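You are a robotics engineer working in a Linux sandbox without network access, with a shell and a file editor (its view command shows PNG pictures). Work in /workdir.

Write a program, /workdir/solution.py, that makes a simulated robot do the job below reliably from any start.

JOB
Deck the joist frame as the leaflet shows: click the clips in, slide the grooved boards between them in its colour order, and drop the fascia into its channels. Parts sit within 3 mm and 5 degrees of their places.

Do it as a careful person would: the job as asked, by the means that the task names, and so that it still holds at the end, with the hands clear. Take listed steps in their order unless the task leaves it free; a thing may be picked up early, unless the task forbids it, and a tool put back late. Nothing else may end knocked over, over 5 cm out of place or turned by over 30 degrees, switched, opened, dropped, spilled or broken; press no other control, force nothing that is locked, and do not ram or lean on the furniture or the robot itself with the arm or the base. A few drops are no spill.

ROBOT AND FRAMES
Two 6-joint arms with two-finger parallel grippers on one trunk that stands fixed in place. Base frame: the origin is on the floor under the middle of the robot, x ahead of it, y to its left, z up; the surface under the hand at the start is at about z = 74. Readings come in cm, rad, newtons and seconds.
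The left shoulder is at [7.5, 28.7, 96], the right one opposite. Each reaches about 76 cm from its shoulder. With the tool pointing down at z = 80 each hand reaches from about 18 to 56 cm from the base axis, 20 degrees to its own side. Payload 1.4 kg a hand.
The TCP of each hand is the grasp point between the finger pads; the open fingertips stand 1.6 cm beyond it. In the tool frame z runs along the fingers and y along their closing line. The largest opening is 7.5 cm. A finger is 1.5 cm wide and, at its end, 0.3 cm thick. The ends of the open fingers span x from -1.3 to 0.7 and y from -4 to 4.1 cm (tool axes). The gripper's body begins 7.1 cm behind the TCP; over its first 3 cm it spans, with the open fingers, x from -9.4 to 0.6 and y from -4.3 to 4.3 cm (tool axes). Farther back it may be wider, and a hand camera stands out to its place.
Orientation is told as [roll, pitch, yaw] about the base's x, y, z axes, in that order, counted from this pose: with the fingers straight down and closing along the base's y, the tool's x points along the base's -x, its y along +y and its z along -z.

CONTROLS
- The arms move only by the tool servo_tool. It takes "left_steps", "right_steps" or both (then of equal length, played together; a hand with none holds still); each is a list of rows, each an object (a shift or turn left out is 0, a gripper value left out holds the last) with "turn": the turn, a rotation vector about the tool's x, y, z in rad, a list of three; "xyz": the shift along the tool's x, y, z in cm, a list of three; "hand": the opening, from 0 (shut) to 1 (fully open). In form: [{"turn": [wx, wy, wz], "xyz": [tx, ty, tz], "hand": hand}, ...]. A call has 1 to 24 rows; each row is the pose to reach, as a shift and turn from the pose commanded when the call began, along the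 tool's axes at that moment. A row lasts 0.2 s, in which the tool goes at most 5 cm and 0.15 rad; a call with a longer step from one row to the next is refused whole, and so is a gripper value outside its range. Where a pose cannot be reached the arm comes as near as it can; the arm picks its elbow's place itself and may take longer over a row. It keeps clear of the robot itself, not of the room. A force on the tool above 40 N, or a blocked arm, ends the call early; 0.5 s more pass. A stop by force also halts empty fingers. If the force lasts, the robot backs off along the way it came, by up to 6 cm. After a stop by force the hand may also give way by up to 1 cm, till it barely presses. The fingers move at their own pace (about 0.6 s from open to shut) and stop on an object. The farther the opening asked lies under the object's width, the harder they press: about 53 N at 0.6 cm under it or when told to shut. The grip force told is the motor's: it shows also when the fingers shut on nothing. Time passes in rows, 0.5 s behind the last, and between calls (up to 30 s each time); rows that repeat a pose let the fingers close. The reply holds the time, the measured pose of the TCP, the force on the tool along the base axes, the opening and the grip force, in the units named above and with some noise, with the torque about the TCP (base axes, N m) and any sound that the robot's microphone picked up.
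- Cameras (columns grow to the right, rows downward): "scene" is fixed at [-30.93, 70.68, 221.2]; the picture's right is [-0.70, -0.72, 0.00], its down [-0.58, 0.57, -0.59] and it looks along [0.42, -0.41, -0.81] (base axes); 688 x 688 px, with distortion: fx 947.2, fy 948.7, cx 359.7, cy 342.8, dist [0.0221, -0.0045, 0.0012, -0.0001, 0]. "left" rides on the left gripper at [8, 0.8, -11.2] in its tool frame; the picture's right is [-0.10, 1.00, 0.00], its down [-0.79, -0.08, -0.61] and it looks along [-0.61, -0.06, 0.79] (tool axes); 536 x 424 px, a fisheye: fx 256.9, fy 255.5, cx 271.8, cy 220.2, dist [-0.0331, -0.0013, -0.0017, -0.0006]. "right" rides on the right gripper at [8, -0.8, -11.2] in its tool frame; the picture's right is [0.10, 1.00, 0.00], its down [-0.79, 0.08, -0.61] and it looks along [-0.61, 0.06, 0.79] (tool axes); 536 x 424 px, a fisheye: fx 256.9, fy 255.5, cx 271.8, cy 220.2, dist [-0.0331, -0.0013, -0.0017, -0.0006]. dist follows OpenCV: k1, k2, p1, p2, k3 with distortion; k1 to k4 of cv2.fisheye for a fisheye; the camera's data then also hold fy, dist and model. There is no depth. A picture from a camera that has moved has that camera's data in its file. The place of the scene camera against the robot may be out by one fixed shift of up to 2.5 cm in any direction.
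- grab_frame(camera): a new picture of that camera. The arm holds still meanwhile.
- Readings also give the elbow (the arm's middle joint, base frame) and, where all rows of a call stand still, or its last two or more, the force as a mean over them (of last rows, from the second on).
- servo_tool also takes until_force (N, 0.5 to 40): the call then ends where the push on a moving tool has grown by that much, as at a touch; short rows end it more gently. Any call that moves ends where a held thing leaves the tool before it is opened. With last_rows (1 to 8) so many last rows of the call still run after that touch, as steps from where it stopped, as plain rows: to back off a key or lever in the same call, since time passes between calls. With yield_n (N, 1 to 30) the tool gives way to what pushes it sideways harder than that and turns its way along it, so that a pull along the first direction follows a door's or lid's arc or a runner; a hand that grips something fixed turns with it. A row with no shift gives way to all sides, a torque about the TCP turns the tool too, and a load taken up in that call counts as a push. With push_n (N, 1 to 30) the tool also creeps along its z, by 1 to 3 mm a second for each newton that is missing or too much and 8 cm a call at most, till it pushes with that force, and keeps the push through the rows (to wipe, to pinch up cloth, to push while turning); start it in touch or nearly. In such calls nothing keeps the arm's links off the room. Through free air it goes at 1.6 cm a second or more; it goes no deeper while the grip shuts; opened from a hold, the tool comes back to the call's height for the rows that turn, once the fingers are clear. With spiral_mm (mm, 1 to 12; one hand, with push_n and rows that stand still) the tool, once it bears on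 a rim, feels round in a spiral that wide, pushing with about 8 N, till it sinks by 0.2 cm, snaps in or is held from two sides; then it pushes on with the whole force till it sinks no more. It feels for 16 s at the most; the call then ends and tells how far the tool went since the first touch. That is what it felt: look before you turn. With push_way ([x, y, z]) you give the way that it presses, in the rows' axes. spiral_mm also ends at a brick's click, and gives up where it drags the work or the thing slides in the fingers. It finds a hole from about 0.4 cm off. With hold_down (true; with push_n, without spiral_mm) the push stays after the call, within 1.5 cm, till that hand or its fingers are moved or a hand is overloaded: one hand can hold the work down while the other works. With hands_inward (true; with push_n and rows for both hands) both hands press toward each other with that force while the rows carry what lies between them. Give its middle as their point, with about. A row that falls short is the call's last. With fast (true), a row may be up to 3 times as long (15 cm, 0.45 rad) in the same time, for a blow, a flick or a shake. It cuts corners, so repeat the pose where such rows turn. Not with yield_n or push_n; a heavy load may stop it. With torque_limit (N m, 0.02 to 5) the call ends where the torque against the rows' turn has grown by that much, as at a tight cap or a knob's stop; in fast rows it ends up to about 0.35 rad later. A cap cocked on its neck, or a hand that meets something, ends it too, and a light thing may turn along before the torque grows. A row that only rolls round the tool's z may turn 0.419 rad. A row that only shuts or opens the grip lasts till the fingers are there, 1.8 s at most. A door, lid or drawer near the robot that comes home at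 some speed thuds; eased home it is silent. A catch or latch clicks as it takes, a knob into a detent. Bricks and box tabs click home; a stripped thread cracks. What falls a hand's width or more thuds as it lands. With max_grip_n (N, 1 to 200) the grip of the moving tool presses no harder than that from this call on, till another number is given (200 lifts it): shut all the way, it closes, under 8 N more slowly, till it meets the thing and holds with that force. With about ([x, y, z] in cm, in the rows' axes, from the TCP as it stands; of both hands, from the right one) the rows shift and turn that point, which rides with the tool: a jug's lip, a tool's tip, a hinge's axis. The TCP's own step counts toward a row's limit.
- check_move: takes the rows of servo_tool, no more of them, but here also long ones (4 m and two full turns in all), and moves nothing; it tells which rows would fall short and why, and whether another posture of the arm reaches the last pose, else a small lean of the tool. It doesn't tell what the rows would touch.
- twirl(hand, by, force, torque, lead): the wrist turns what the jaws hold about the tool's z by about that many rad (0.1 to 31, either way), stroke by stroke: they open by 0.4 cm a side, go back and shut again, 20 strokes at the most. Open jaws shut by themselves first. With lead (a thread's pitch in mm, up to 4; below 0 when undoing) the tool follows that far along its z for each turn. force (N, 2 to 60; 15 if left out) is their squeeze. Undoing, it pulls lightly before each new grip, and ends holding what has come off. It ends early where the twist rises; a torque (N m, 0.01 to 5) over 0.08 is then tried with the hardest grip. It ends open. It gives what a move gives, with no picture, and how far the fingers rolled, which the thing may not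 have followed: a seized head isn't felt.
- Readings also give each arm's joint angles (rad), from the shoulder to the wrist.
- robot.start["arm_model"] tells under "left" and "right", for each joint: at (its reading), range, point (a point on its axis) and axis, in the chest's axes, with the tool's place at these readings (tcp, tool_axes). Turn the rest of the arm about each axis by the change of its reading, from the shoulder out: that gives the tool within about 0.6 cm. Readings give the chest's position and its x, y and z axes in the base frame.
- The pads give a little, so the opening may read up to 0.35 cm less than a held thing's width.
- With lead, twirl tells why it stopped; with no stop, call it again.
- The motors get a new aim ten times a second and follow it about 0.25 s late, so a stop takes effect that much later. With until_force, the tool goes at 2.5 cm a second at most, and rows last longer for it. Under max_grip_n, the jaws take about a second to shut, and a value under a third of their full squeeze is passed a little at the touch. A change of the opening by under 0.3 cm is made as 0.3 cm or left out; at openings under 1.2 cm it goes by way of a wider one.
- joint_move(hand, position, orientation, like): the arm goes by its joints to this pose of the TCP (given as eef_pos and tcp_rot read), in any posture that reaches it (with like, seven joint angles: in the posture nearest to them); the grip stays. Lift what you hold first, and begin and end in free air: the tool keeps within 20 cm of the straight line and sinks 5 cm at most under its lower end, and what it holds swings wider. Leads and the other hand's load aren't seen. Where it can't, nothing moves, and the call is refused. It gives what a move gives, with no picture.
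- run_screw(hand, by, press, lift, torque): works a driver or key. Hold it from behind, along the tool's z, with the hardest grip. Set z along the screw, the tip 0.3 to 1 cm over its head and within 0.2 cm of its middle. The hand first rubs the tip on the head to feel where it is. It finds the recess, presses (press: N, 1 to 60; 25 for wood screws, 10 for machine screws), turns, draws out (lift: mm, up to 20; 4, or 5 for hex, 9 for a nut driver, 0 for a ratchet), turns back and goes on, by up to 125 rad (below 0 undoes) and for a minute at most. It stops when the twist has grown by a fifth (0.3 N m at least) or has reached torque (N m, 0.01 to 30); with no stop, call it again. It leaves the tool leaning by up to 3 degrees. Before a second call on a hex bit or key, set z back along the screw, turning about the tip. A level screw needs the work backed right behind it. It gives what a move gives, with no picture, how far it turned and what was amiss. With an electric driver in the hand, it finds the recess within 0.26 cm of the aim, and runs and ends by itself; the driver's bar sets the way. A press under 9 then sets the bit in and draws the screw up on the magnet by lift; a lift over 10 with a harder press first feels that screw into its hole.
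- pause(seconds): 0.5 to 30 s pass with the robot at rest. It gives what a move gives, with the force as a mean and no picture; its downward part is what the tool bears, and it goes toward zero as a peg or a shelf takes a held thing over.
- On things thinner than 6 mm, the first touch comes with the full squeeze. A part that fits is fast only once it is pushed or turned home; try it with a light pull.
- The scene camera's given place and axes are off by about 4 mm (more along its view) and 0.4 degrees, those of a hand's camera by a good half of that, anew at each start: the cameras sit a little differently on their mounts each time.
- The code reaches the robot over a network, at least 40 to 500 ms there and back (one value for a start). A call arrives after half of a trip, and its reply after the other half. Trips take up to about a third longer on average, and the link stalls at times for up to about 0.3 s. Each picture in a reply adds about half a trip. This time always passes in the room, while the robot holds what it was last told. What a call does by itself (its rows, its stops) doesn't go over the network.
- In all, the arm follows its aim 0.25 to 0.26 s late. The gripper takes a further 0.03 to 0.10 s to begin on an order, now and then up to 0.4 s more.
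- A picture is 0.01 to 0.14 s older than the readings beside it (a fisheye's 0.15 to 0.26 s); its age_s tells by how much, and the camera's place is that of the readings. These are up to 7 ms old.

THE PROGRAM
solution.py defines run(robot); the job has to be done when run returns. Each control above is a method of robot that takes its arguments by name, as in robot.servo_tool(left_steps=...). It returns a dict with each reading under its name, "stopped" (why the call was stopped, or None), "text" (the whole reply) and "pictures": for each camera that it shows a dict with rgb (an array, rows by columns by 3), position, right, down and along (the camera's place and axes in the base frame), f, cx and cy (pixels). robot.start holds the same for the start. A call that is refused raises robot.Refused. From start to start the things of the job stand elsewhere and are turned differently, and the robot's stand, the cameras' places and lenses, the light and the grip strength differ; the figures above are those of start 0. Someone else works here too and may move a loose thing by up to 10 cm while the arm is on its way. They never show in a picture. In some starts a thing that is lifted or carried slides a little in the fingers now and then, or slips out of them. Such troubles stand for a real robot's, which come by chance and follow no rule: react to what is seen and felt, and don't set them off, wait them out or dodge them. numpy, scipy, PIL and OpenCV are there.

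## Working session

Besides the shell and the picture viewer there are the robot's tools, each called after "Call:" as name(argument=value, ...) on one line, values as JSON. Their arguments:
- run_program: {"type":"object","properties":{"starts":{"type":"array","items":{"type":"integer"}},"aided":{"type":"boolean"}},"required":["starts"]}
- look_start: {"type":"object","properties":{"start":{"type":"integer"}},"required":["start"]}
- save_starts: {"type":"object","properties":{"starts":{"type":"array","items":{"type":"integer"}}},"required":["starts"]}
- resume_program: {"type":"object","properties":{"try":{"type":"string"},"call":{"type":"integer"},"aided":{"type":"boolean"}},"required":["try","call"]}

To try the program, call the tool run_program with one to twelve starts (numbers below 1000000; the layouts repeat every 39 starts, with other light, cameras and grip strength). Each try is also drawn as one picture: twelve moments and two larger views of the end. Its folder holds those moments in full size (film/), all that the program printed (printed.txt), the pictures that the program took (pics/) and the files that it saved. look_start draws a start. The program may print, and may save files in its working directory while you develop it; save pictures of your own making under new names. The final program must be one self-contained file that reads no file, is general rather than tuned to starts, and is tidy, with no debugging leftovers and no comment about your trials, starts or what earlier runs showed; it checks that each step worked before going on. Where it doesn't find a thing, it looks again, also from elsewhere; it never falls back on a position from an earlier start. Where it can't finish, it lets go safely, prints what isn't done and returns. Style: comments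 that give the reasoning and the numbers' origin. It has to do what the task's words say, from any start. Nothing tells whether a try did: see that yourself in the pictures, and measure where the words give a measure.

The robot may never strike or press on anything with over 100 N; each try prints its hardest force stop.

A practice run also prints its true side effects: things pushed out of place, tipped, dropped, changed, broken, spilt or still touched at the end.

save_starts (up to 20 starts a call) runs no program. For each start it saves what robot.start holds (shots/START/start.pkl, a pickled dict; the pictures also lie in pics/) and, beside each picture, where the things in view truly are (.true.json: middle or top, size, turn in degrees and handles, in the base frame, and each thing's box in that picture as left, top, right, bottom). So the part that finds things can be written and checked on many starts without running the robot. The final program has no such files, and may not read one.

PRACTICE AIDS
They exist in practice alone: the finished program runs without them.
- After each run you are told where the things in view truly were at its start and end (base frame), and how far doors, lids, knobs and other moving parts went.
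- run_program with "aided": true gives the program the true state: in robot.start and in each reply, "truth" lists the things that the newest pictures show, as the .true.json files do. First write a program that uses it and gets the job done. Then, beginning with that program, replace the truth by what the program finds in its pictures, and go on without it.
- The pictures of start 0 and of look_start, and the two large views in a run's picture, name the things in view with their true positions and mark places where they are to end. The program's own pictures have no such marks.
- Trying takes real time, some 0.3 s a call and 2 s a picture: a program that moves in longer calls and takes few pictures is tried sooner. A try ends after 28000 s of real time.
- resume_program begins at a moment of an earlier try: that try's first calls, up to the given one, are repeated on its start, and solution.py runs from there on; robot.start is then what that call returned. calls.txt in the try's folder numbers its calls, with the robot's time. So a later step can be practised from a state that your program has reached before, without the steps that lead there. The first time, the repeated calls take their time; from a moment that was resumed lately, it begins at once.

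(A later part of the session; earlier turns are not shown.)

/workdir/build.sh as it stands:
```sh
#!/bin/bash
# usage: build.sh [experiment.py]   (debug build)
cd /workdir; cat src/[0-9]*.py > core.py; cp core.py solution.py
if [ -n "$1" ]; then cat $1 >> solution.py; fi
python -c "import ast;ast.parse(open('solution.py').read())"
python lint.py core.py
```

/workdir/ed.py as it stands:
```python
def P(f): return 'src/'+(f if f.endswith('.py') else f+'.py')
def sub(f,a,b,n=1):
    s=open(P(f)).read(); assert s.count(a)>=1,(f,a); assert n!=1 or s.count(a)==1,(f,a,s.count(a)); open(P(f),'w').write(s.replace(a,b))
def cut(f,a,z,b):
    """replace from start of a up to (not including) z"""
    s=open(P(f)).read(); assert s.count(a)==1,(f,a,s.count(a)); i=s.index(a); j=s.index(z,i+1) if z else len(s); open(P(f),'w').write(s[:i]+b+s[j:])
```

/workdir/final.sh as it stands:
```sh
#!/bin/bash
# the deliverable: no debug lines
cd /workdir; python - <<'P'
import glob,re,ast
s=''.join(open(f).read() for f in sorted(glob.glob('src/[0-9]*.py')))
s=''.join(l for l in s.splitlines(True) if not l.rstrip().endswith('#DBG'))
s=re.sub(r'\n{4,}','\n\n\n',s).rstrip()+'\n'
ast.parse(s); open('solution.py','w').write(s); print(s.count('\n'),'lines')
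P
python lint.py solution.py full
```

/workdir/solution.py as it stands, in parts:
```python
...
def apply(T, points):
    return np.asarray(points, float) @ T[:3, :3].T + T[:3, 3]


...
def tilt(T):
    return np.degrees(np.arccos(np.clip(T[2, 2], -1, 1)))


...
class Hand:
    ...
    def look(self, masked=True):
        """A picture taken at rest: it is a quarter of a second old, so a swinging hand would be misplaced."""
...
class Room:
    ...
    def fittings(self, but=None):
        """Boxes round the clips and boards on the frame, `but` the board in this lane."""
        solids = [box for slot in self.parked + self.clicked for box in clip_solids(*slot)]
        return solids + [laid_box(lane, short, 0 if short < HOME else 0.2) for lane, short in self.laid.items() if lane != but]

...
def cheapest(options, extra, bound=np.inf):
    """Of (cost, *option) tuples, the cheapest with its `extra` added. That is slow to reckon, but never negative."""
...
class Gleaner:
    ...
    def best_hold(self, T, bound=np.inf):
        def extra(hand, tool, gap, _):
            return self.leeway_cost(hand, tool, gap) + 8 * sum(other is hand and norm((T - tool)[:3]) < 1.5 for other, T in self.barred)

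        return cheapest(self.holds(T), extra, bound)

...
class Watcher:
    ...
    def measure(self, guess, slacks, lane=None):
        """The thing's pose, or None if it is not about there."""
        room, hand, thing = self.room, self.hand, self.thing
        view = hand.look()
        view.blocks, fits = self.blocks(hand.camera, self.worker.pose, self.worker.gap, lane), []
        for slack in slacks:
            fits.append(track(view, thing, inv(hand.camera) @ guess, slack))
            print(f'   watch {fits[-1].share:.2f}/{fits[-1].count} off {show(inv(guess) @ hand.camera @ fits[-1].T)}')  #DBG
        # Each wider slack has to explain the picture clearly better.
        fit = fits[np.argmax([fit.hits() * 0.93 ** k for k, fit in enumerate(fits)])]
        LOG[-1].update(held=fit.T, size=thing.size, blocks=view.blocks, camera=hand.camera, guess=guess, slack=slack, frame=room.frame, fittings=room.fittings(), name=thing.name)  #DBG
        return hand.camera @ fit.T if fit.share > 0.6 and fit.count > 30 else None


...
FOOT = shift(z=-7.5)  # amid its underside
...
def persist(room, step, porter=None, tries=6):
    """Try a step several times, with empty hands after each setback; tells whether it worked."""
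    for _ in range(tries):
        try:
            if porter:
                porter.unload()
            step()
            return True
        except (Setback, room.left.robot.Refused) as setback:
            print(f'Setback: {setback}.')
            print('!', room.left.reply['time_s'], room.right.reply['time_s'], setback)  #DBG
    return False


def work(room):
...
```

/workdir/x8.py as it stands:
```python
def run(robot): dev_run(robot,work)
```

Call:
run_program(starts=[255,214,218,246,228,235,258,259], aided=true)

```text
start 255: the program ran to its end; ended at 651 s after 342 calls; force stops 0; side effects: none; picture: runs/065_start255/film.png
truly, at the start (base frame, cm): grey grooved board middle [56.7, 18.4, 75.2], turned -86.0 degrees; beige grooved board middle [61.2, 28.4, 75.2], turned -83.0 degrees; red grooved board middle [31.5, 12.5, 75.2], turned 18.0 degrees; white fascia board middle [34.9, -20.6, 77.7], turned -62.0 degrees; black deck clip middle [52.5, -29.8, 76.6], turned -116.0 degrees; black deck clip middle [50.8, -33.2, 76.6], turned -116.0 degrees; black deck clip middle [49.1, -36.6, 76.6], turned -116.0 degrees; black deck clip middle [47.4, -40.0, 76.6], turned -116.0 degrees; black deck clip middle [57.0, -32.0, 76.6], turned -116.0 degrees; black deck clip middle [55.3, -35.4, 76.6], turned -116.0 degrees; black deck clip middle [53.6, -38.8, 76.6], turned -116.0 degrees; black deck clip middle [51.9, -42.2, 76.6], turned -116.0 degrees; folded blue t-shirt middle [39.8, -70.2, 77.1], turned -89.0 degrees; folded blue t-shirt middle [40.1, -69.8, 75.0], turned -91.0 degrees; clip holder middle [52.2, -36.0, 75.0], turned -116.0 degrees
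truly, at the end (base frame, cm): grey grooved board middle [48.3, 1.4, 80.2], turned -90.0 degrees; beige grooved board middle [48.2, -5.0, 80.2], turned -91.0 degrees; red grooved board middle [48.3, -11.3, 80.2], turned -90.0 degrees; white fascia board middle [38.7, -4.9, 77.7], turned 90.0 degrees; black deck clip middle [53.2, -1.8, 79.6], turned -91.0 degrees; black deck clip middle [53.2, 4.6, 79.6], turned -91.0 degrees; black deck clip middle [53.2, -14.6, 79.6], turned -90.0 degrees; black deck clip middle [43.2, 4.6, 79.6], turned -91.0 degrees; black deck clip middle [43.2, -1.8, 79.6], turned -90.0 degrees; black deck clip middle [43.2, -8.2, 79.6], turned -90.0 degrees; black deck clip middle [43.2, -14.6, 79.6], turned -90.0 degrees; orange border piece middle [42.2, 43.9, 75.1], turned -1.0 degrees; clip holder middle [51.3, -36.1, 75.0], turned -117.0 degrees; brown border piece middle [42.2, 50.5, 75.1], turned 1.0 degrees; orange border piece middle [58.2, 43.9, 75.1], turned -1.0 degrees; brown border piece middle [42.2, 57.1, 75.1], turned 1.0 degrees
! []
 98 pics 563s

start 214: the program ran to its end; ended at 879 s after 480 calls; force stops 0; side effects: none; picture: runs/065_start214/film.png
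truly, at the start (base frame, cm): grey grooved board middle [56.6, 25.5, 75.2], turned -94.0 degrees; beige grooved board middle [56.0, 36.5, 75.2], turned -108.0 degrees; red grooved board middle [38.2, 28.1, 75.2], turned 22.0 degrees; white fascia board middle [43.2, -25.7, 77.7], turned -98.0 degrees; black deck clip middle [51.1, -16.4, 76.6], turned -69.0 degrees; black deck clip middle [52.5, -20.0, 76.6], turned -69.0 degrees; black deck clip middle [53.8, -23.5, 76.6], turned -69.0 degrees; black deck clip middle [55.2, -27.1, 76.6], turned -69.0 degrees; black deck clip middle [55.7, -14.6, 76.6], turned -69.0 degrees; black deck clip middle [57.1, -18.2, 76.6], turned -69.0 degrees; black deck clip middle [58.5, -21.7, 76.6], turned -69.0 degrees; black deck clip middle [59.9, -25.2, 76.6], turned -69.0 degrees; folded blue t-shirt middle [44.8, -60.2, 77.1], turned -89.0 degrees; folded blue t-shirt middle [45.1, -59.8, 75.0], turned -91.0 degrees
truly, at the end (base frame, cm): grey grooved board middle [53.3, 11.4, 80.2], turned -90.0 degrees; beige grooved board middle [53.2, 5.0, 80.2], turned -90.0 degrees; red grooved board middle [53.3, -1.4, 80.2], turned 90.0 degrees; white fascia board middle [43.7, 5.0, 77.7], turned -90.0 degrees; black deck clip middle [48.2, -4.6, 79.6], turned -90.0 degrees; black deck clip middle [48.2, 1.8, 79.6], turned -91.0 degrees; black deck clip middle [58.2, 14.6, 79.6], turned -90.0 degrees; black deck clip middle [58.2, 8.2, 79.6], turned -90.0 degrees; black deck clip middle [58.2, -4.6, 79.6], turned -90.0 degrees; black deck clip middle [48.2, 14.6, 79.6], turned -90.0 degrees; black deck clip middle [48.2, 8.2, 79.6], turned -89.0 degrees; black deck clip middle [58.2, 1.8, 79.6], turned -91.0 degrees; clip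 holder middle [54.6, -21.0, 75.0], turned -69.0 degrees; orange border piece middle [47.2, 53.9, 75.1], turned -1.0 degrees; folded blue t-shirt middle [44.8, -60.2, 77.1], turned -89.0 degrees
! rim
! push again 0.4035678773427094
! []
 145 pics 733s

start 218: the program ran to its end; ended at 728 s after 354 calls; force stops 0; side effects: none; picture: runs/065_start218/film.png
truly, at the start (base frame, cm): grey grooved board middle [44.9, 27.3, 75.2], turned -87.0 degrees; beige grooved board middle [43.7, 39.5, 75.2], turned -89.0 degrees; red grooved board middle [29.2, 21.4, 75.2], turned 3.0 degrees; white fascia board middle [23.9, -27.3, 77.7], turned -110.0 degrees; black deck clip middle [33.9, -18.1, 76.6], turned -68.0 degrees; black deck clip middle [35.4, -21.7, 76.6], turned -68.0 degrees; black deck clip middle [36.8, -25.2, 76.6], turned -68.0 degrees; black deck clip middle [38.2, -28.7, 76.6], turned -68.0 degrees; black deck clip middle [38.6, -16.2, 76.6], turned -68.0 degrees; black deck clip middle [40.0, -19.8, 76.6], turned -68.0 degrees; black deck clip middle [41.4, -23.3, 76.6], turned -68.0 degrees; black deck clip middle [42.9, -26.8, 76.6], turned -68.0 degrees; clip holder middle [38.4, -22.5, 75.0], turned -68.0 degrees; folded blue t-shirt middle [34.8, -60.2, 77.1], turned -89.0 degrees; folded blue t-shirt middle [35.1, -59.8, 75.0], turned -91.0 degrees
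truly, at the end (base frame, cm): grey grooved board middle [43.3, 11.5, 80.2], turned -90.0 degrees; beige grooved board middle [43.2, 5.0, 80.2], turned -90.0 degrees; red grooved board middle [43.2, -1.4, 80.2], turned 90.0 degrees; white fascia board middle [33.7, 5.1, 77.7], turned -90.0 degrees; black deck clip middle [48.2, 1.8, 79.6], turned -90.0 degrees; black deck clip middle [48.2, 14.6, 79.6], turned -90.0 degrees; black deck clip middle [48.2, 8.2, 79.6], turned -90.0 degrees; black deck clip middle [48.2, -4.6, 79.6], turned -90.0 degrees; black deck clip middle [38.2, 14.6, 79.6], turned -90.0 degrees; black deck clip middle [38.2, 8.2, 79.6], turned -90.0 degrees; black deck clip middle [38.2, 1.8, 79.6], turned -90.0 degrees; black deck clip middle [38.2, -4.6, 79.6], turned -90.0 degrees; clip holder middle [38.1, -22.5, 75.0], turned -68.0 degrees; orange border piece middle [37.2, 53.9, 75.1], turned -1.0 degrees; folded blue t-shirt middle [34.8, -60.2, 77.1], turned -89.0 degrees; folded blue t-shirt middle [35.1, -59.8, 75.0], turned -91.0 degrees
! rim
! rim
! rim
! []
 105 pics 616s

start 246: the program ran to its end; ended at 1008 s after 509 calls; force stops 0; side effects: none; picture: runs/065_start246/film.png
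truly, at the start (base frame, cm): grey grooved board middle [68.7, 27.1, 75.2], turned -94.0 degrees; beige grooved board middle [59.2, 36.4, 75.2], turned -79.0 degrees; red grooved board middle [34.8, 27.7, 75.2], turned -10.0 degrees; white fascia board middle [40.2, -30.4, 77.7], turned -111.0 degrees; black deck clip middle [50.8, -21.1, 76.6], turned -92.0 degrees; black deck clip middle [50.7, -24.9, 76.6], turned -92.0 degrees; black deck clip middle [50.6, -28.7, 76.6], turned -92.0 degrees; black deck clip middle [50.4, -32.5, 76.6], turned -92.0 degrees; black deck clip middle [55.8, -21.3, 76.6], turned -92.0 degrees; black deck clip middle [55.7, -25.1, 76.6], turned -92.0 degrees; black deck clip middle [55.6, -28.9, 76.6], turned -92.0 degrees; black deck clip middle [55.4, -32.7, 76.6], turned -92.0 degrees; folded blue t-shirt middle [44.8, -60.2, 77.1], turned -89.0 degrees; folded blue t-shirt middle [45.1, -59.8, 75.0], turned -91.0 degrees; clip holder middle [53.1, -26.9, 75.0], turned -92.0 degrees
truly, at the end (base frame, cm): grey grooved board middle [53.3, 11.4, 80.2], turned -90.0 degrees; beige grooved board middle [53.2, 5.0, 80.2], turned -90.0 degrees; red grooved board middle [53.3, -1.4, 80.2], turned -90.0 degrees; white fascia board middle [43.7, 5.1, 77.7], turned -90.0 degrees; black deck clip middle [48.2, -4.6, 79.6], turned -89.0 degrees; black deck clip middle [48.2, 1.8, 79.6], turned -90.0 degrees; black deck clip middle [48.2, 8.2, 79.6], turned -89.0 degrees; black deck clip middle [58.2, 14.6, 79.6], turned -90.0 degrees; black deck clip middle [58.2, 8.2, 79.6], turned -89.0 degrees; black deck clip middle [58.2, 1.8, 79.6], turned -90.0 degrees; black deck clip middle [58.2, -4.6, 79.6], turned -90.0 degrees; black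 deck clip middle [48.2, 14.6, 79.6], turned -90.0 degrees; clip holder middle [52.6, -26.9, 75.0], turned -93.0 degrees; orange border piece middle [47.2, 53.9, 75.1], turned -1.0 degrees; folded blue t-shirt middle [44.8, -60.2, 77.1], turned -89.0 degrees; folded blue t-shirt middle [45.1, -59.8, 75.0], turned -91.0 degrees
! rim
! rim
! rim
! push again 0.24098509257978762
! []
 153 pics 805s

start 228: the program ran to its end; ended at 975 s after 426 calls; force stops 0; side effects: none; picture: runs/065_start228/film.png
truly, at the start (base frame, cm): grey grooved board middle [59.1, 25.7, 75.2], turned -81.0 degrees; beige grooved board middle [59.4, 37.6, 75.2], turned 103.0 degrees; red grooved board middle [37.5, 22.5, 75.2], turned 99.0 degrees; white fascia board middle [33.8, -17.6, 77.7], turned -75.0 degrees; black deck clip middle [48.8, -16.2, 76.6], turned -109.0 degrees; black deck clip middle [47.5, -19.8, 76.6], turned -109.0 degrees; black deck clip middle [46.3, -23.4, 76.6], turned -109.0 degrees; black deck clip middle [45.0, -27.0, 76.6], turned -109.0 degrees; black deck clip middle [53.5, -17.9, 76.6], turned -109.0 degrees; black deck clip middle [52.2, -21.5, 76.6], turned -109.0 degrees; black deck clip middle [51.0, -25.1, 76.6], turned -109.0 degrees; black deck clip middle [49.7, -28.6, 76.6], turned -109.0 degrees; folded blue t-shirt middle [44.7, -60.2, 77.1], turned -89.0 degrees; folded blue t-shirt middle [45.0, -59.8, 75.0], turned -91.0 degrees
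truly, at the end (base frame, cm): grey grooved board middle [53.3, 11.4, 80.2], turned -90.0 degrees; beige grooved board middle [53.3, 5.0, 80.2], turned 90.0 degrees; red grooved board middle [53.3, -1.4, 80.2], turned 90.0 degrees; white fascia board middle [43.7, 5.0, 77.7], turned -90.0 degrees; black deck clip middle [58.2, 14.6, 79.6], turned -90.0 degrees; black deck clip middle [58.2, -4.6, 79.6], turned -91.0 degrees; black deck clip middle [58.2, 1.8, 79.6], turned -90.0 degrees; black deck clip middle [48.2, 14.6, 79.6], turned -90.0 degrees; black deck clip middle [58.2, 8.2, 79.6], turned -91.0 degrees; black deck clip middle [48.2, 8.2, 79.6], turned -90.0 degrees; black deck clip middle [48.2, 1.8, 79.6], turned -90.0 degrees; black deck clip middle [48.2, -4.6, 79.6], turned -91.0 degrees; clip holder middle [48.4, -22.4, 75.0], turned -109.0 degrees; orange border piece middle [47.2, 53.9, 75.1], turned -1.0 degrees; folded blue t-shirt middle [44.7, -60.2, 77.1], turned -89.0 degrees; folded blue t-shirt middle [45.0, -59.8, 75.0], turned -91.0 degrees
! back out red board [-6.08 -0.21 -0.47]
! []
 127 pics 748s

start 235: the program ran to its end; ended at 918 s after 493 calls; force stops 0; side effects: none; picture: runs/065_start235/film.png
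truly, at the start (base frame, cm): grey grooved board middle [54.5, 26.0, 75.2], turned -96.0 degrees; beige grooved board middle [67.2, 35.1, 75.2], turned -98.0 degrees; red grooved board middle [34.0, 25.9, 75.2], turned -14.0 degrees; white fascia board middle [33.8, -10.9, 77.7], turned -68.0 degrees; black deck clip middle [50.3, -13.5, 76.6], turned -98.0 degrees; black deck clip middle [49.8, -17.2, 76.6], turned -98.0 degrees; black deck clip middle [49.2, -21.0, 76.6], turned -98.0 degrees; black deck clip middle [48.7, -24.8, 76.6], turned -98.0 degrees; black deck clip middle [55.3, -14.2, 76.6], turned -98.0 degrees; black deck clip middle [54.7, -17.9, 76.6], turned -98.0 degrees; black deck clip middle [54.2, -21.7, 76.6], turned -98.0 degrees; black deck clip middle [53.7, -25.5, 76.6], turned -98.0 degrees; folded blue t-shirt middle [44.8, -60.2, 77.1], turned -89.0 degrees; folded blue t-shirt middle [45.1, -59.8, 75.0], turned -91.0 degrees; clip holder middle [52.0, -19.5, 75.0], turned -98.0 degrees
truly, at the end (base frame, cm): grey grooved board middle [53.3, 11.4, 80.2], turned -90.0 degrees; beige grooved board middle [53.3, 5.0, 80.2], turned -90.0 degrees; red grooved board middle [53.3, -1.4, 80.2], turned -90.0 degrees; white fascia board middle [43.7, 5.1, 77.7], turned -90.0 degrees; black deck clip middle [58.2, 14.6, 79.6], turned -90.0 degrees; black deck clip middle [58.2, -4.6, 79.6], turned -91.0 degrees; black deck clip middle [58.2, 1.8, 79.6], turned -90.0 degrees; black deck clip middle [48.2, 14.6, 79.6], turned -90.0 degrees; black deck clip middle [58.2, 8.2, 79.6], turned -92.0 degrees; black deck clip middle [48.2, 8.2, 79.6], turned -91.0 degrees; black deck clip middle [48.2, -4.6, 79.6], turned -91.0 degrees; clip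 holder middle [50.9, -19.7, 75.0], turned -99.0 degrees; orange border piece middle [47.2, 53.9, 75.1], turned -1.0 degrees; folded blue t-shirt middle [44.8, -60.2, 77.1], turned -89.0 degrees; folded blue t-shirt middle [45.1, -59.8, 75.0], turned -91.0 degrees
! rim
! rim
! rim
! rim
! back out beige board [-6.24 -0.22 -0.72]
! push again 0.3056031664681438
! []
 145 pics 749s

start 258: the program ran to its end; ended at 709 s after 362 calls; force stops 0; side effects: none; picture: runs/065_start258/film.png
truly, at the start (base frame, cm): grey grooved board middle [50.3, 20.7, 75.2], turned -87.0 degrees; beige grooved board middle [55.5, 32.1, 75.2], turned -114.0 degrees; red grooved board middle [30.2, 28.8, 75.2], turned 3.0 degrees; white fascia board middle [26.3, -20.9, 77.7], turned -107.0 degrees; black deck clip middle [36.3, -20.9, 76.6], turned -93.0 degrees; black deck clip middle [36.1, -24.7, 76.6], turned -93.0 degrees; black deck clip middle [35.9, -28.5, 76.6], turned -93.0 degrees; black deck clip middle [35.6, -32.3, 76.6], turned -93.0 degrees; black deck clip middle [41.3, -21.2, 76.6], turned -93.0 degrees; black deck clip middle [41.1, -25.0, 76.6], turned -93.0 degrees; black deck clip middle [40.9, -28.8, 76.6], turned -93.0 degrees; black deck clip middle [40.6, -32.5, 76.6], turned -93.0 degrees; clip holder middle [38.5, -26.7, 75.0], turned -93.0 degrees
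truly, at the end (base frame, cm): grey grooved board middle [43.2, 6.4, 80.2], turned -90.0 degrees; beige grooved board middle [43.3, 0.0, 80.2], turned -90.0 degrees; red grooved board middle [43.2, -6.4, 80.2], turned 90.0 degrees; white fascia board middle [33.8, -0.1, 77.7], turned -90.0 degrees; black deck clip middle [48.2, 3.2, 79.6], turned -90.0 degrees; black deck clip middle [48.2, -3.2, 79.6], turned -90.0 degrees; black deck clip middle [48.2, 9.6, 79.6], turned -91.0 degrees; black deck clip middle [48.2, -9.6, 79.6], turned -90.0 degrees; black deck clip middle [38.2, 9.6, 79.6], turned -90.0 degrees; black deck clip middle [38.2, 3.2, 79.6], turned -90.0 degrees; black deck clip middle [38.2, -3.2, 79.6], turned -90.0 degrees; black deck clip middle [38.2, -9.6, 79.6], turned -90.0 degrees; clip holder middle [38.0, -26.8, 75.0], turned -93.0 degrees; orange border piece middle [37.2, 48.9, 75.1], turned -1.0 degrees; brown border piece middle [37.2, 55.5, 75.1], turned 1.0 degrees; orange border piece middle [53.2, 48.9, 75.1], turned -1.0 degrees
! rim
! rim
! back out red board [-6.05 -0.22 -0.65]
! []
 108 pics 593s

start 259: the program ran to its end; ended at 806 s after 402 calls; force stops 0; side effects: none; picture: runs/065_start259/film.png
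truly, at the start (base frame, cm): grey grooved board middle [61.4, 23.9, 75.2], turned -89.0 degrees; beige grooved board middle [55.1, 34.7, 75.2], turned -87.0 degrees; red grooved board middle [41.1, 27.0, 75.2], turned 7.0 degrees; white fascia board middle [35.8, -16.3, 77.7], turned -85.0 degrees; black deck clip middle [48.5, -24.9, 76.6], turned -79.0 degrees; black deck clip middle [49.2, -28.7, 76.6], turned -79.0 degrees; black deck clip middle [49.9, -32.4, 76.6], turned -79.0 degrees; black deck clip middle [50.6, -36.1, 76.6], turned -79.0 degrees; black deck clip middle [53.4, -24.0, 76.6], turned -79.0 degrees; black deck clip middle [54.1, -27.8, 76.6], turned -79.0 degrees; black deck clip middle [54.8, -31.5, 76.6], turned -79.0 degrees; black deck clip middle [55.5, -35.2, 76.6], turned -79.0 degrees; clip holder middle [52.0, -30.1, 75.0], turned -79.0 degrees
truly, at the end (base frame, cm): grey grooved board middle [53.3, 6.4, 80.2], turned -90.0 degrees; beige grooved board middle [53.3, 0.0, 80.2], turned -90.0 degrees; red grooved board middle [53.3, -6.3, 80.2], turned -90.0 degrees; white fascia board middle [43.7, 0.0, 77.7], turned -90.0 degrees; black deck clip middle [58.2, 9.6, 79.6], turned -90.0 degrees; black deck clip middle [58.2, 3.2, 79.6], turned -91.0 degrees; black deck clip middle [58.2, -3.2, 79.6], turned -90.0 degrees; black deck clip middle [58.2, -9.6, 79.6], turned -90.0 degrees; black deck clip middle [48.2, 3.2, 79.6], turned -90.0 degrees; black deck clip middle [48.2, 9.6, 79.6], turned -91.0 degrees; black deck clip middle [48.2, -3.2, 79.6], turned -90.0 degrees; black deck clip middle [48.2, -9.6, 79.6], turned -90.0 degrees; clip holder middle [51.3, -30.1, 75.0], turned -80.0 degrees; orange border piece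 middle [47.2, 48.9, 75.1], turned -1.0 degrees; brown border piece middle [47.2, 55.5, 75.1], turned 1.0 degrees
! rim
! 629.1 642.3 what the right hand held has slipped out
! []
 115 pics 648s
```

```bash
cd /workdir && cp -r src src_065 && cat src/00_head.py && grep -v '#DBG$' src/10_geom.py | head -30 && grep -v '#DBG$' src/60_clips.py
```

```text
"""Deck a joist frame: eight clips, three grooved boards (grey, beige, red, from the left) and the fascia.

The arms' readings are off by millimetres and degrees, so every fine move is steered by the hand cameras, which
fit the parts' known shapes to their pictures. Each step checks its result, and is tried anew after a setback.
"""
import contextlib
import functools
import heapq
import itertools
import re

import cv2
import numpy as np
from scipy.spatial.transform import Rotation

# ---------------------------------------------------------------------------
# Poses: 4x4 matrices, lengths in cm, angles in degrees unless said otherwise
# ---------------------------------------------------------------------------

inv = np.linalg.inv
norm = np.linalg.norm
UP = np.array([0.0, 0.0, 1.0])
DOWN = np.diag([-1.0, 1.0, -1.0])  # tool axes at roll = pitch = yaw = 0


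class Setback(Exception):
    """A step did not work; the text says what was seen."""


class Slip(Setback):
    """A held thing has left the fingers."""


def pose(p=(0, 0, 0), R=None):
    T = np.eye(4)
# ---------------------------------------------------------------------------
# Clips
# ---------------------------------------------------------------------------

# The fingertips pinch the fin just above the wings, which end 1.34 cm up, and a little before its middle.
CLIP_GRIP, CLIP_GAP = (-0.35, 0, 1.5), 1.7
CLIP_LEANS = range(10, 55, 5)
SLOTS = [(x, y) for x in (JOIST_X, -JOIST_X) for y in SLOT_YS]  # the leaflet's order: far joist first
# The tenon has about a millimetre of play, as much as the arm's aim strays. After a miss, aim off by that.
AIMS_OFF = np.array([(0, 0), (0.12, 0), (0.18, 0), (0.1, 0.1), (0.1, -0.1), (-0.05, 0)])


def clip_grasp(place, lean, above=0.0):
    return place @ shift(z=above) @ tool_at(CLIP_GRIP, lean) @ inv(FINGERTIP)


def between_pads(T):
    """A held thing's pose in tool axes as the pads leave it: centred, and turned about the closing line only."""
    return shift(T[0, 3], 0, T[2, 3]) @ spin(pitch=np.degrees(np.arctan2(T[0, 2], T[2, 2])))


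def facing_away(T):
    """Of a symmetric thing's two headings, the one that points away from the robot."""
    return T @ spin(yaw=180) if T[0, 0] < 0 else T


class Clipper:
    """Takes clips from the holder by their fins and clicks them into the joists."""

    def __init__(self, room):
        self.room = room
        self.hand = self.held = self.origin = self.target = None
        self.gleaner, self.patience = Gleaner(room), 0
        self.failures = []  # (hand, slot) for each clip that did not click, and (hand, seat) for each that would not come out

    def slot_pose(self, slot):
        return self.room.frame @ shift(*slot)

    def seat_pose(self, seat):
        return facing_away(self.room.holder.T @ shift(*seat))

    def grips(self, spot):
        """The (hand, lean) pairs that can stand over this slot or seat and at it, with what each costs."""
        room, costs = self.room, {}
        place, on = (self.slot_pose(spot), 'frame') if spot in SLOTS else (self.seat_pose(spot), room.holder)
        for hand, lean in itertools.product(room.hands, CLIP_LEANS):
            low = clip_grasp(place, lean)
            if room.clearance(hand, low, CLIP_GAP, [on]) > 1.2 and hand.reaches(low) and hand.reaches(shift(z=3.5) @ low) and \
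                    (on == 'frame' or room.in_sight(hand, shift(z=1.5) @ low, on, on.T) > 0.75):
                # Much lean flattens the camera's view, a stretched arm is soft, and far across it crowds the other.
                costs[hand, lean] = abs(lean - 28) / 10 + hand.strain(low) + 0.1 * max(0, hand.mirror * place[1, 3] - 5)
                if on == 'frame':  # the robot judges the command, which a press takes far back towards its body
                    pressed = hand.as_true(hand.bent(hand.as_read(low), (inv(low) @ place)[:3, 3], [24])[0])
                    costs[hand, lean] += max(0, 1.5 - hand.off_body(pressed, 0))
                else:  # an arm that reaches far swerves as it rises, and drags the holder
                    costs[hand, lean] += 0.5 * max(0, norm(low[:3, 3] - hand.arm.pivots[1]) - 58)
                costs[hand, lean] += 4 * self.failures.count((hand, spot))
        return costs

    def route(self, slot):
        """The next hop (source, hand, lean, target) of a clip on its way to this slot.

        Where no hand reaches both ends, the clip is first stood loose in a free slot, there to be taken anew.
        """
        room = self.room
        free = {s: self.grips(s) for s in SLOTS if s not in room.clicked}
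        if not room.parked:
            room.find(room.holder)
        sources = {s: self.grips(s) for s in room.parked or room.holder.seats}

        def hops(first, second):
            return [(first[grip] + second[grip], grip) for grip in first if grip in second]

        options = []
        for source, grips in sources.items():
            options += [(cost, source, *grip, slot) for cost, grip in hops(grips, free[slot])]
            for relay in free:
                onward = [cost for cost, _ in hops(free[relay], free[slot])]
                if relay != slot and relay not in room.parked and onward:
                    extra = min(onward) + (5 if relay[0] == slot[0] else 9)
                    options += [(cost + extra, source, *grip, relay) for cost, grip in hops(grips, free[relay])]
        if not options:
            raise Setback('no hand can bring a clip to its slot')
        return min(options, key=lambda option: option[0])[1:]

    def take(self, spot, hand, lean):
        """Pull a clip out of the holder or a slot, and note its pose in tool axes."""
        room, parked = self.room, spot in SLOTS

        def place():
            return self.slot_pose(spot) @ shift(z=0.1) if parked else self.seat_pose(spot)

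        def sight():
            return room.need_frame(hand, hand.look()) if parked else room.sight(hand, room.holder)

        room.travel(hand, hand.drawn_in(clip_grasp(place(), lean, 4 if parked else 5)), CLIP_GAP)
        sight()
        # Line up 0.8 cm over the fin's top, then come down astride it.
        for _ in range(2):
            hand.settle(clip_grasp(place(), lean, 1.8), 0.15, above=0.3)
            sight()
            if norm((clip_grasp(place(), lean) - hand.pose)[:2, 3]) < 0.25:
                break
        hand.settle(clip_grasp(place(), lean), 0.25, 3, 0.2)
        hand.grip(0)
        self.hand, stock = hand, room.parked if parked else room.holder.seats
        stock.remove(spot)
        if not 0.35 < hand.gap < 0.9:
            self.let_go(hand)
            raise Setback('the fingers missed the fin')
        self.held, self.origin = between_pads(inv(hand.pose) @ place()), hand.pose
        hand.load, hand.cargo = hand.gap, np.zeros((0, 3))
        low = hand.aim
        hand.slide(3 * UP, pace=0.9, rest=0)
        if (hand.pose - self.origin)[2, 3] < CLIP_TENON:  # pulled further, it would take the holder along
            hand.follow([low], pace=0.9)
            self.let_go(hand)
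            stock.append(spot)
            self.failures.append((hand, spot))
            raise Setback('the clip binds in its seat')

    def let_go(self, hand):
        hand.grip(CLIP_GAP)
        hand.slide(3 * UP - hand.pose[:3, 2], pace=1.5)

    def sight_held(self, place):
        """Picture of frame and held clip: corrects the hand and the clip's pose in it, and gives that from this place."""
        hand = self.hand
        view = hand.look()
        guesses = [inv(hand.mount) @ self.held @ shift(z=-slid) for slid in (0, 0.4, 0.8)]  # it may have slid down in the fingers
        fits = [refine(view, silhouette(view, T, CLIP_PARTS), T, (0.12, 0.03, 0.12, 0.5, 2, 0.5), (5, 3, 2, 2)) for T in guesses]
        fit = max(fits, key=lambda fit: fit.share + 0.1 * (fit is fits[0]))
        if fit.share > 0.6:
            self.held = hand.mount @ fit.T
        view.cover(apply(inv(hand.mount) @ self.held, corners(CLIP_BOX)), 2)
        self.room.need_frame(hand, view)
        return self.offset(place)

    def offset(self, place):
        return (inv(place) @ self.hand.pose @ self.held)[:3, 3]

    def strain(self, slot):
        """What it costs the arm to hold its clip over this slot."""
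        return self.hand.strain(self.slot_pose(slot) @ shift(z=3) @ inv(self.held), 0.5)

    def set(self, slot, click):
        """Stand the held clip in a slot, and push it home if it is to stay there."""
        room, hand = self.room, self.hand
        room.travel(hand, hand.drawn_in(self.slot_pose(slot) @ shift(z=4.5) @ inv(self.held)), height=CLEAR + 4)
        self.sight_held(self.slot_pose(slot))
        if self.strain(slot) == np.inf:  # only this picture tells how the wrist stands over there
            return
        hover = shift(z=CLIP_TENON + 0.45) @ inv(self.held)
        aim, swerve = hand.aimed_off(self.slot_pose(slot) @ hover, self.held, 0), 0
        for aim_off in AIMS_OFF:
            place = self.slot_pose(slot) @ shift(*(aim_off - 0.7 * swerve))
            for _ in range(4):
                hand.come_down(aim)
                off = self.sight_held(place)
                aim = hand.aimed_off(place @ shift(z=CLIP_TENON + 0.45) @ inv(self.held), self.held, 0.02)
                if norm(off[:2] / (0.12, 0.09)) < 1 and off[2] < CLIP_TENON + 0.9:
                    break
            # Unclicked, the clip stands 0.2 cm high. On the rim, this command makes a push of about 5 N.
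            hand.slide(-(off[2] + 0.1) * UP, pace=0.5)
            landed = self.offset(place)
            if landed[2] < 0.7:
                break
            swerve = (landed - off)[:2]  # it will do much the same next time
            hand.slide(2.5 * UP, pace=1, rest=0)
        else:
            raise Setback('the clip does not find its slot')
        hand.sounds.clear()
        for force in (22, 30):  # it takes 15 to 18 N
            if click and 'snap' not in hand.sounds:
                hand.press(self.held[:3, 3], force)
        self.let_go(hand)
        (room.clicked if 'snap' in hand.sounds else room.parked).append(slot)

    def fetch(self, slot):
        """Get a clip into a hand. A lost one comes first, lest it be in the way; after two setbacks it waits for the last slot."""
        room, gleaner = self.room, self.gleaner
        stock = room.parked + room.holder.seats
        if len(stock + room.clicked) < len(SLOTS) and gleaner.spot is None:
            gleaner.spot, self.patience = np.r_[self.hand.pose[:2, 3], TABLE + 1], 2
        if gleaner.spot is not None and (self.patience > 0 or not stock):
            self.patience, self.hand, grips = self.patience - 1, None, {}
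            for free in (s for s in SLOTS if s not in room.clicked + room.parked):
                for grip, cost in self.grips(free).items():
                    grips[grip] = min(grips.get(grip, np.inf), cost + 5 * (free != slot))
            self.hand, self.held, self.origin = gleaner.recover(grips)
            self.target, gleaner.spot = slot, None
        else:
            source, hand, lean, self.target = self.route(slot)
            self.take(source, hand, lean)

    def fit(self, slot):
        for _ in range(5):
            if not (self.hand and self.hand.load):
                self.fetch(slot)
            if self.target in self.room.parked or self.strain(self.target) == np.inf:
                self.target = min((s for s in SLOTS if s not in self.room.clicked + self.room.parked), key=self.strain)
            self.set(self.target, self.target == slot)
            if slot in self.room.clicked:
                self.failures = []
                return
            if self.target == slot:
                self.failures.append((self.hand, slot))
        raise Setback('the clip does not click')

    def put_back(self):
        if self.hand and self.hand.load:
            self.room.travel(self.hand, shift(z=4) @ self.origin, height=CLEAR + 4)
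            self.hand.settle(shift(z=1) @ self.origin)
            self.let_go(self.hand)
```

```bash
cd /workdir && grep -n "merit\|cost, \|for cost\|_, *cost" src/62_strays.py | cut -c1-190; grep -n "room, hand, thing = self.room, self.hand, self.thing" -A2 src/65_watch.py | tail -3; grep -n "\.force" src/*.py | cut -c1-120; ./final.sh >/dev/null; grep -n -i "trial\|start [0-9]\|earlier\|debug\|DBG\|TODO\|run [0-9]\|practice\|truth\|layout\|open(\|pickle\|LOG" solution.py; grep -n "print(" solution.py; awk 'length>150' solution.py | wc -l; awk 'length>130' solution.py | wc -l
```

```text
25:    merits = np.ones((len(heights), *GRID.shape[:2])) * within
28:        for merit, height in zip(merits, heights):
30:            merit *= np.clip(cv2.erode(green, ring) - green, 0, 0.6) * own
31:    while merits.max() > 0.15 ** len(sights):
32:        level, *cell = np.unravel_index(merits.argmax(), merits.shape)
33:        print('   spot', GRID[tuple(cell)], heights[level], merits.max() ** (1 / len(sights)))  #DBG
35:        merits[:, norm(GRID - GRID[tuple(cell)], axis=2) < 3] = 0
69:        merits, outlines = np.zeros((2, len(tries)))
78:                merits[k] += (mask * flux[top:bottom, left:right]).sum()
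80:        order = np.argsort(-merits)[:keep]
82:    print(f'   match {merits[order[0]] / outlines[order[0]]:.2f} {show(best[0])} tilt {tilt(best[0]):.0f}')  #DBG
84:    return best[0], merits[order[0]] / outlines[order[0]]
88:    """Of (cost, *option) tuples, the cheapest with its `extra` added. That is slow to reckon, but never negative."""
90:    for cost, *option in sorted(options, key=lambda option: option[0]):
167:        cost, option = cheapest(options, lambda side, tools: sum(self.leeway_cost(side[0], shift(z=-2) @ T, FULL_GAP) for T in tools) / 2)
170:            print('OVERLOOK', spot, cost, side[0].side, side[1:])  #DBG
275:                   for cost, rest in rests if cost < np.inf for spot in spots for yaw in range(0, 360, 30)]
281:        cost, option = cheapest(options, extra)
285:        print('PUT', cost, show(inv(room.frame) @ option[0]), '|', show(tool @ pose(R=DOWN)))  #DBG
303:            self.spot, (cost, hold) = T[:3, 3], self.best_hold(T)
71:        room, hand, thing = self.room, self.hand, self.thing
72-        view = hand.look()
73-        view.blocks, fits = self.blocks(hand.camera, self.worker.pose, self.worker.gap, lane), []
src/40_hand.py:80:        self.force = np.array(reply[self.side + '_wrist_force'])
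src/40_hand.py:168:        print(f"   {self.side[0]} t={self.reply['time_s']} n={len(rows)} at {self.pose[:3, 3]} lag {s
176:    """Logs of green, red/green and green/blue, all 0 for the table."""
177:    red, green, blue = np.moveaxis(np.log(np.maximum(colours, 2) / MID), -1, 0)
732:        """Take over where a picture showed the camera to be (at an earlier reading, if given)."""
1451:    """Log brightness, and how far each pixel has a clip's colour: dark, and less yellow than wood in the shade."""
2612:            print(f'Setback: {setback}.')
2628:    print('Not done: ' + ', '.join(step[0] for step in steps) + '.' if steps else 'The deck is done.')
0
27
```

```bash
cd /workdir && sed -n 296,314p src/62_strays.py | cut -c1-200; sed -n 165,172p src/62_strays.py | cut -c1-200; grep -v '#DBG$' src/80_fascia.py
```

```text
        """Gives the hand that ends up holding the clip by its fin, the clip's pose in its axes, and where it took it."""
        self.grips = grips
        self.room.review()  # the hands will move low among the other things
        for thing in self.room.loose:
            self.room.find(thing)
        for _ in range(5):
            T = self.locate()
            self.spot, (cost, hold) = T[:3, 3], self.best_hold(T)
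            if hold is None:
                raise Setback('no hand gets at the fallen clip')
            print('!GLEAN', apply(inv(self.room.frame), T[:3, 3]).round(), round(tilt(T)), round(cost), hold[0].side, round(hold[2], 1), hold[3], Rotation.from_matrix(hold[1][:3, :3] @ DOWN).as_euler(
            self.pick(T, *hold)
            if hold[2] == CLIP_GAP:
                self.hand = None
                return hold[0], between_pads(self.held @ inv(WAIST)), hold[1]
            self.unload()
        raise Setback('the fallen clip does not stay upright')


            stale = sum(side == other and norm(spot - where) < 5 for other, where in self.viewed)
            options.append((30 * hidden + abs(lean) / 20 + abs(yaw) / 60 + 6 * stale, side, tools))
        cost, option = cheapest(options, lambda side, tools: sum(self.leeway_cost(side[0], shift(z=-2) @ T, FULL_GAP) for T in tools) / 2)
        if option:
            side, tools = option
            print('OVERLOOK', spot, cost, side[0].side, side[1:])  #DBG
            self.viewed.append((side, spot))
            for T in tools:
# ---------------------------------------------------------------------------
# Fascia
# ---------------------------------------------------------------------------

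# At home it stands on the table, with 1.7 mm of play across and 2.4 mm along it.
FASCIA_X = -9.4
# Held by its top 2 cm, it gets 1.7 cm into the channels before the far finger would meet the boards.
FASCIA_GRASPS = [(abs(lean - 15) / 10 + behind / 3, grasp(behind, 2.0, lean)) for behind in (0, 3) for lean in range(0, 50, 5)]
FOOT = shift(z=-7.5)  # amid its underside
RELEASE = -2.7


class Facer:
    """Lowers the fascia into its channels and lets it drop the last 2 cm."""

    def __init__(self, room):
        self.room, self.fascia, self.flip = room, room.fascia, 0
        self.porter = Porter(room, room.fascia, FASCIA_GRASPS)

    def place(self, x=0.0, y=0.0, foot=-FRAME_HEIGHT):
        """The fascia this far from home, with its foot at this height."""
        return self.room.frame @ shift(FASCIA_X + x, y, foot) @ spin(yaw=90 + self.flip) @ inv(FOOT)

    def fitting_ways(self):
        """The grasp may end up 2 cm off the middle, either way, and the arm must not be stretched even then."""
        self.flip = 0
        return self.porter.ways([self.place(foot=RELEASE), self.place(-1, 2, 3), self.place(-1, -2, 3)], but=['frame'])

    def misses(self, T, place):
        """How far the fascia's lower corners at T, right then left, are from those at `place`, along the frame's axes."""
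        ends = [(s * self.fascia.size[0] / 2, 0, 0) for s in ((1, -1) if self.flip else (-1, 1))]
        miss = (apply(T @ FOOT, ends) - apply(place @ FOOT, ends)) @ self.room.frame[:3, :3]
        return miss

    def near(self, place, within):
        return np.all(np.abs(self.misses(self.porter.place(), place)) < within)

    def foot(self):
        return (inv(self.room.frame) @ self.porter.place() @ FOOT)[:3, 3] - (FASCIA_X, 0, 0)

    def clear_strip(self):
        """The boards are fed in from the front, where the fascia may be standing."""
        with contextlib.suppress(Setback):  # if it shows nowhere, it is not in the way either
            self.room.find(self.fascia)
        if self.fascia.T is not None and self.fascia.size == STANDING and \
                distance_to_box(apply(self.fascia.T, self.fascia.shape().points), self.room.frame, FEED_STRIP).min() < 2:
            try:
                self.porter.relocate(self.fitting_ways(), [FEED_STRIP])
            finally:
                self.porter.unload()

    def line_up(self, y):
        """Bring the foot between the rails' top and the channels', 3 mm before its place; tells whether it got there.

        The arm swallows 7 mm of any turn from going up to going down, so the last steps all go down.
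        """
        porter, hand, high = self.porter, self.porter.hand, self.place(-0.4, y, 2.0)
        for _ in range(3):
            hand.settle(porter.tool(high), 0.15, 2, 0.6, 0.006, porter.held @ FOOT)
            porter.watch()
            if self.near(self.place(-0.4, y, self.foot()[2]), (0.2, 0.25, 0.15)):
                break
        for foot in (0.7, -0.3, -0.3):
            hand.follow([porter.shifted(*((-0.3, y, foot) - self.foot()))], pace=0.5)
            porter.watch()
            if self.foot()[2] < -0.05:
                break
        return self.near(self.place(-0.3, y, -0.5), (0.3, 0.3, 0.55))

    def enter(self):
        """Lean it lightly on the rails' ends, which guide it one way, and rock it the other while it sinks."""
        porter, hand, aim_off = self.porter, self.porter.hand, 0
        for _ in range(6):
            if self.line_up(aim_off):
                x, y, z = -self.foot() + (0.5, aim_off, CHANNEL_TOP - 1.1)
                hand.send([porter.shifted(x * min(1, row / 3), y + 0.55 * np.sin(max(0, row - 4) * np.pi / 4), z * row / 24)
                           for row in range(1, 25)])
                hand.follow([porter.shifted(-0.2, 0, max(RELEASE - self.foot()[2], -1))], pace=0.4)
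                porter.watch()
                # A corner on a channel's rim would be 1.7 cm too high, one before a channel 2 cm too near.
                if self.near(self.place(foot=RELEASE), (0.9, 0.7, 1.0)):
                    return
                right, left = self.misses(porter.place(), self.place())[:, 2]
                if abs(right - left) > 1:  # the end that stays up has overshot its channel
                    aim_off += 0.28 * np.sign(right - left)
            hand.follow([porter.shifted(-0.3, 0, 0.6), porter.shifted(-0.5, 0, 3.0 - self.foot()[2])], pace=1)
            porter.watch()
        raise Setback('the fascia does not enter its channels')

    def sight_home(self):
        """Its pose if it is in the channels, which leave it free only to stand high or aslant."""
        return self.porter.watcher.measure(self.place(), [(0.1, 0.1, 0.2, 0.5, 0.5, 0.3), (0.1, 0.1, 1.2, 0.5, 3, 0.3)])

    def drop_in(self):
        room, porter = self.room, self.porter
        room.review()
        Righter(porter).stand_up()
        self.flip = porter.fetch(self.fitting_ways())
        hand, hover = porter.hand, self.place(-1.5, 0, 4)
        # It would hide the frame from the watcher, so it waits on the worker's side until that has had its look.
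        lows = [[self.place(-x, y, foot) for y in (-24 * hand.mirror, 0)] for foot in (-2, 1) for x in (6, 9, 12)]
        lows = [way for way in lows if all(hand.strain(T) < 1.5 and porter.spare(T) > 3.4 for T in map(porter.tool, way))]
        wait, *onward = lows[0] if lows else [self.place(-1.5, -24 * hand.mirror, 5.5)]
        porter.carry(wait)
        porter.post_watcher([hover, self.place(foot=RELEASE)])
        for place in onward + [hover]:
            porter.carry(place, watched=True)
        porter.watch([FIRST])
        try:
            self.enter()
        except Slip:
            if self.sight_home() is None:  # else it has dropped in by itself
                raise
        room.loose.remove(self.fascia)
        hand.grip(self.fascia.size[1] + 0.8)
        hand.slide(3 * UP, pace=1.5)

    def fit(self):
        """If one end drops first it can jam aslant; a push on the higher end frees it."""
        room, porter, watching = self.room, self.porter, self.fascia in self.room.loose
        if watching:
            self.drop_in()
        for _ in range(3):
            if not watching:
                room.withdraw()
                porter.watcher.take_post(self.place())
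            T = self.sight_home()
            if T is None:
                raise Setback('the fascia does not show in its channels')
            proud = self.misses(T, self.place())[:, 2]
            if proud.max() < 0.2 and np.ptp(proud) < 0.4:
                return
            room.tamp(np.array([FASCIA_X - 0.2, 9 * np.sign(proud[1] - proud[0]), self.fascia.height - TABLE - FRAME_HEIGHT + proud.max()]), 8)
            watching = False
        raise Setback('the fascia is not home')
```

```bash
cd /workdir && python - <<'P'
from ed import *
sub('80_fascia','''        miss = (apply(T @ FOOT, ends) - apply(place @ FOOT, ends)) @ self.room.frame[:3, :3]
''','''        miss = (apply(T @ FOOT, ends) - apply(place @ FOOT, ends)) @ self.room.frame[:3, :3]  #DBG
''')
sub('80_fascia','''        return miss
''','''        return (apply(T @ FOOT, ends) - apply(place @ FOOT, ends)) @ self.room.frame[:3, :3]
''')
sub('40_hand',"""_wrist_force'])
""","""_wrist_force'])  #DBG
""")
sub('62_strays','''        cost, option = cheapest(options, lambda side, tools''','''        _, option = cheapest(options, lambda side, tools''')
sub('62_strays',"print('OVERLOOK', spot, cost,","print('OVERLOOK', spot, _,")
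sub('62_strays','''self.spot, (cost, hold) = T[:3, 3], self.best_hold(T)''','''self.spot, hold = T[:3, 3], self.best_hold(T)[1]''')
sub('62_strays',"round(tilt(T)), round(cost), hold[0].side","round(tilt(T)), hold[0].side")
sub('65_watch','''        room, hand, thing = self.room, self.hand, self.thing
        view = hand.look()
        view.blocks, fits''','''        hand, thing = self.hand, self.thing
        view = hand.look()
        view.blocks, fits''')
sub('65_watch',"frame=room.frame, fittings=room.fittings()","frame=self.room.frame, fittings=self.room.fittings()")
sub('85_job','''        except (Setback, room.left.robot.Refused) as setback:
''','''        except (Setback, room.left.robot.Refused, ValueError) as setback:  # the last: a fit that has no solution
            if isinstance(setback, ValueError): print('!', traceback.format_exc()[-500:])  #DBG
''')
P
./build.sh x8.py; ./final.sh; tail -42 solution.py; sed -n 1,16p solution.py
```

```text
2630 lines
unused globals []
unused methods []
unread attrs set()
unused local dark_spots {'merit'}
            proud = self.misses(T, self.place())[:, 2]
            if proud.max() < 0.2 and np.ptp(proud) < 0.4:
                return
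            room.tamp(np.array([FASCIA_X - 0.2, 9 * np.sign(proud[1] - proud[0]), self.fascia.height - TABLE - FRAME_HEIGHT + proud.max()]), 8)
            watching = False
        raise Setback('the fascia is not home')


# ---------------------------------------------------------------------------
# The job
# ---------------------------------------------------------------------------

def persist(room, step, porter=None, tries=6):
    """Try a step several times, with empty hands after each setback; tells whether it worked."""
    for _ in range(tries):
        try:
            if porter:
                porter.unload()
            step()
            return True
        except (Setback, room.left.robot.Refused, ValueError) as setback:  # the last: a fit that has no solution
            print(f'Setback: {setback}.')
    return False


def work(room):
    clipper, facer = Clipper(room), Facer(room)
    deckers = [Decker(room, board, lane) for board, lane in zip((room.grey, room.beige, room.red), LANES)]
    steps = [('finding the frame', room.survey, None)]
    steps += [(f'clip {k + 1}', functools.partial(clipper.fit, slot), clipper.gleaner) for k, slot in enumerate(SLOTS)]
    steps += [(f'the {decker.board.name}', decker.lay, decker.porter) for decker in deckers]
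    steps += [('the fascia', facer.fit, facer.porter)]
    while steps and persist(room, *steps[0][1:]):
        steps.pop(0)
    for put_back in [clipper.put_back, clipper.gleaner.unload, facer.porter.unload] + [decker.porter.unload for decker in deckers]:
        persist(room, put_back)
    persist(room, room.withdraw)
    print('Not done: ' + ', '.join(step[0] for step in steps) + '.' if steps else 'The deck is done.')


def run(robot):
    work(Room(robot))
"""Deck a joist frame: eight clips, three grooved boards (grey, beige, red, from the left) and the fascia.

The arms' readings are off by millimetres and degrees, so every fine move is steered by the hand cameras, which
fit the parts' known shapes to their pictures. Each step checks its result, and is tried anew after a setback.
"""
import contextlib
import functools
import heapq
import itertools
import re

import cv2
import numpy as np
from scipy.spatial.transform import Rotation

# ---------------------------------------------------------------------------
```

```bash
cd /workdir && python - <<'P'
from ed import *
sub('85_job','''def work(room):
''','''def work(room):
    """The leaflet's steps in its order. Each builds on the last, so one that keeps failing ends the job."""
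''')
P
./final.sh && rm -rf src_066 && cp -r src src_066 && cp solution.py safe_066.py && ls runs/065_start255 | grep -v ck_
```

```text
2631 lines
unused globals []
unused methods []
unread attrs set()
unused local dark_spots {'merit'}
calls.txt
film
film.png
log.pkl
pics
printed.txt
solution.py
trace.txt
```

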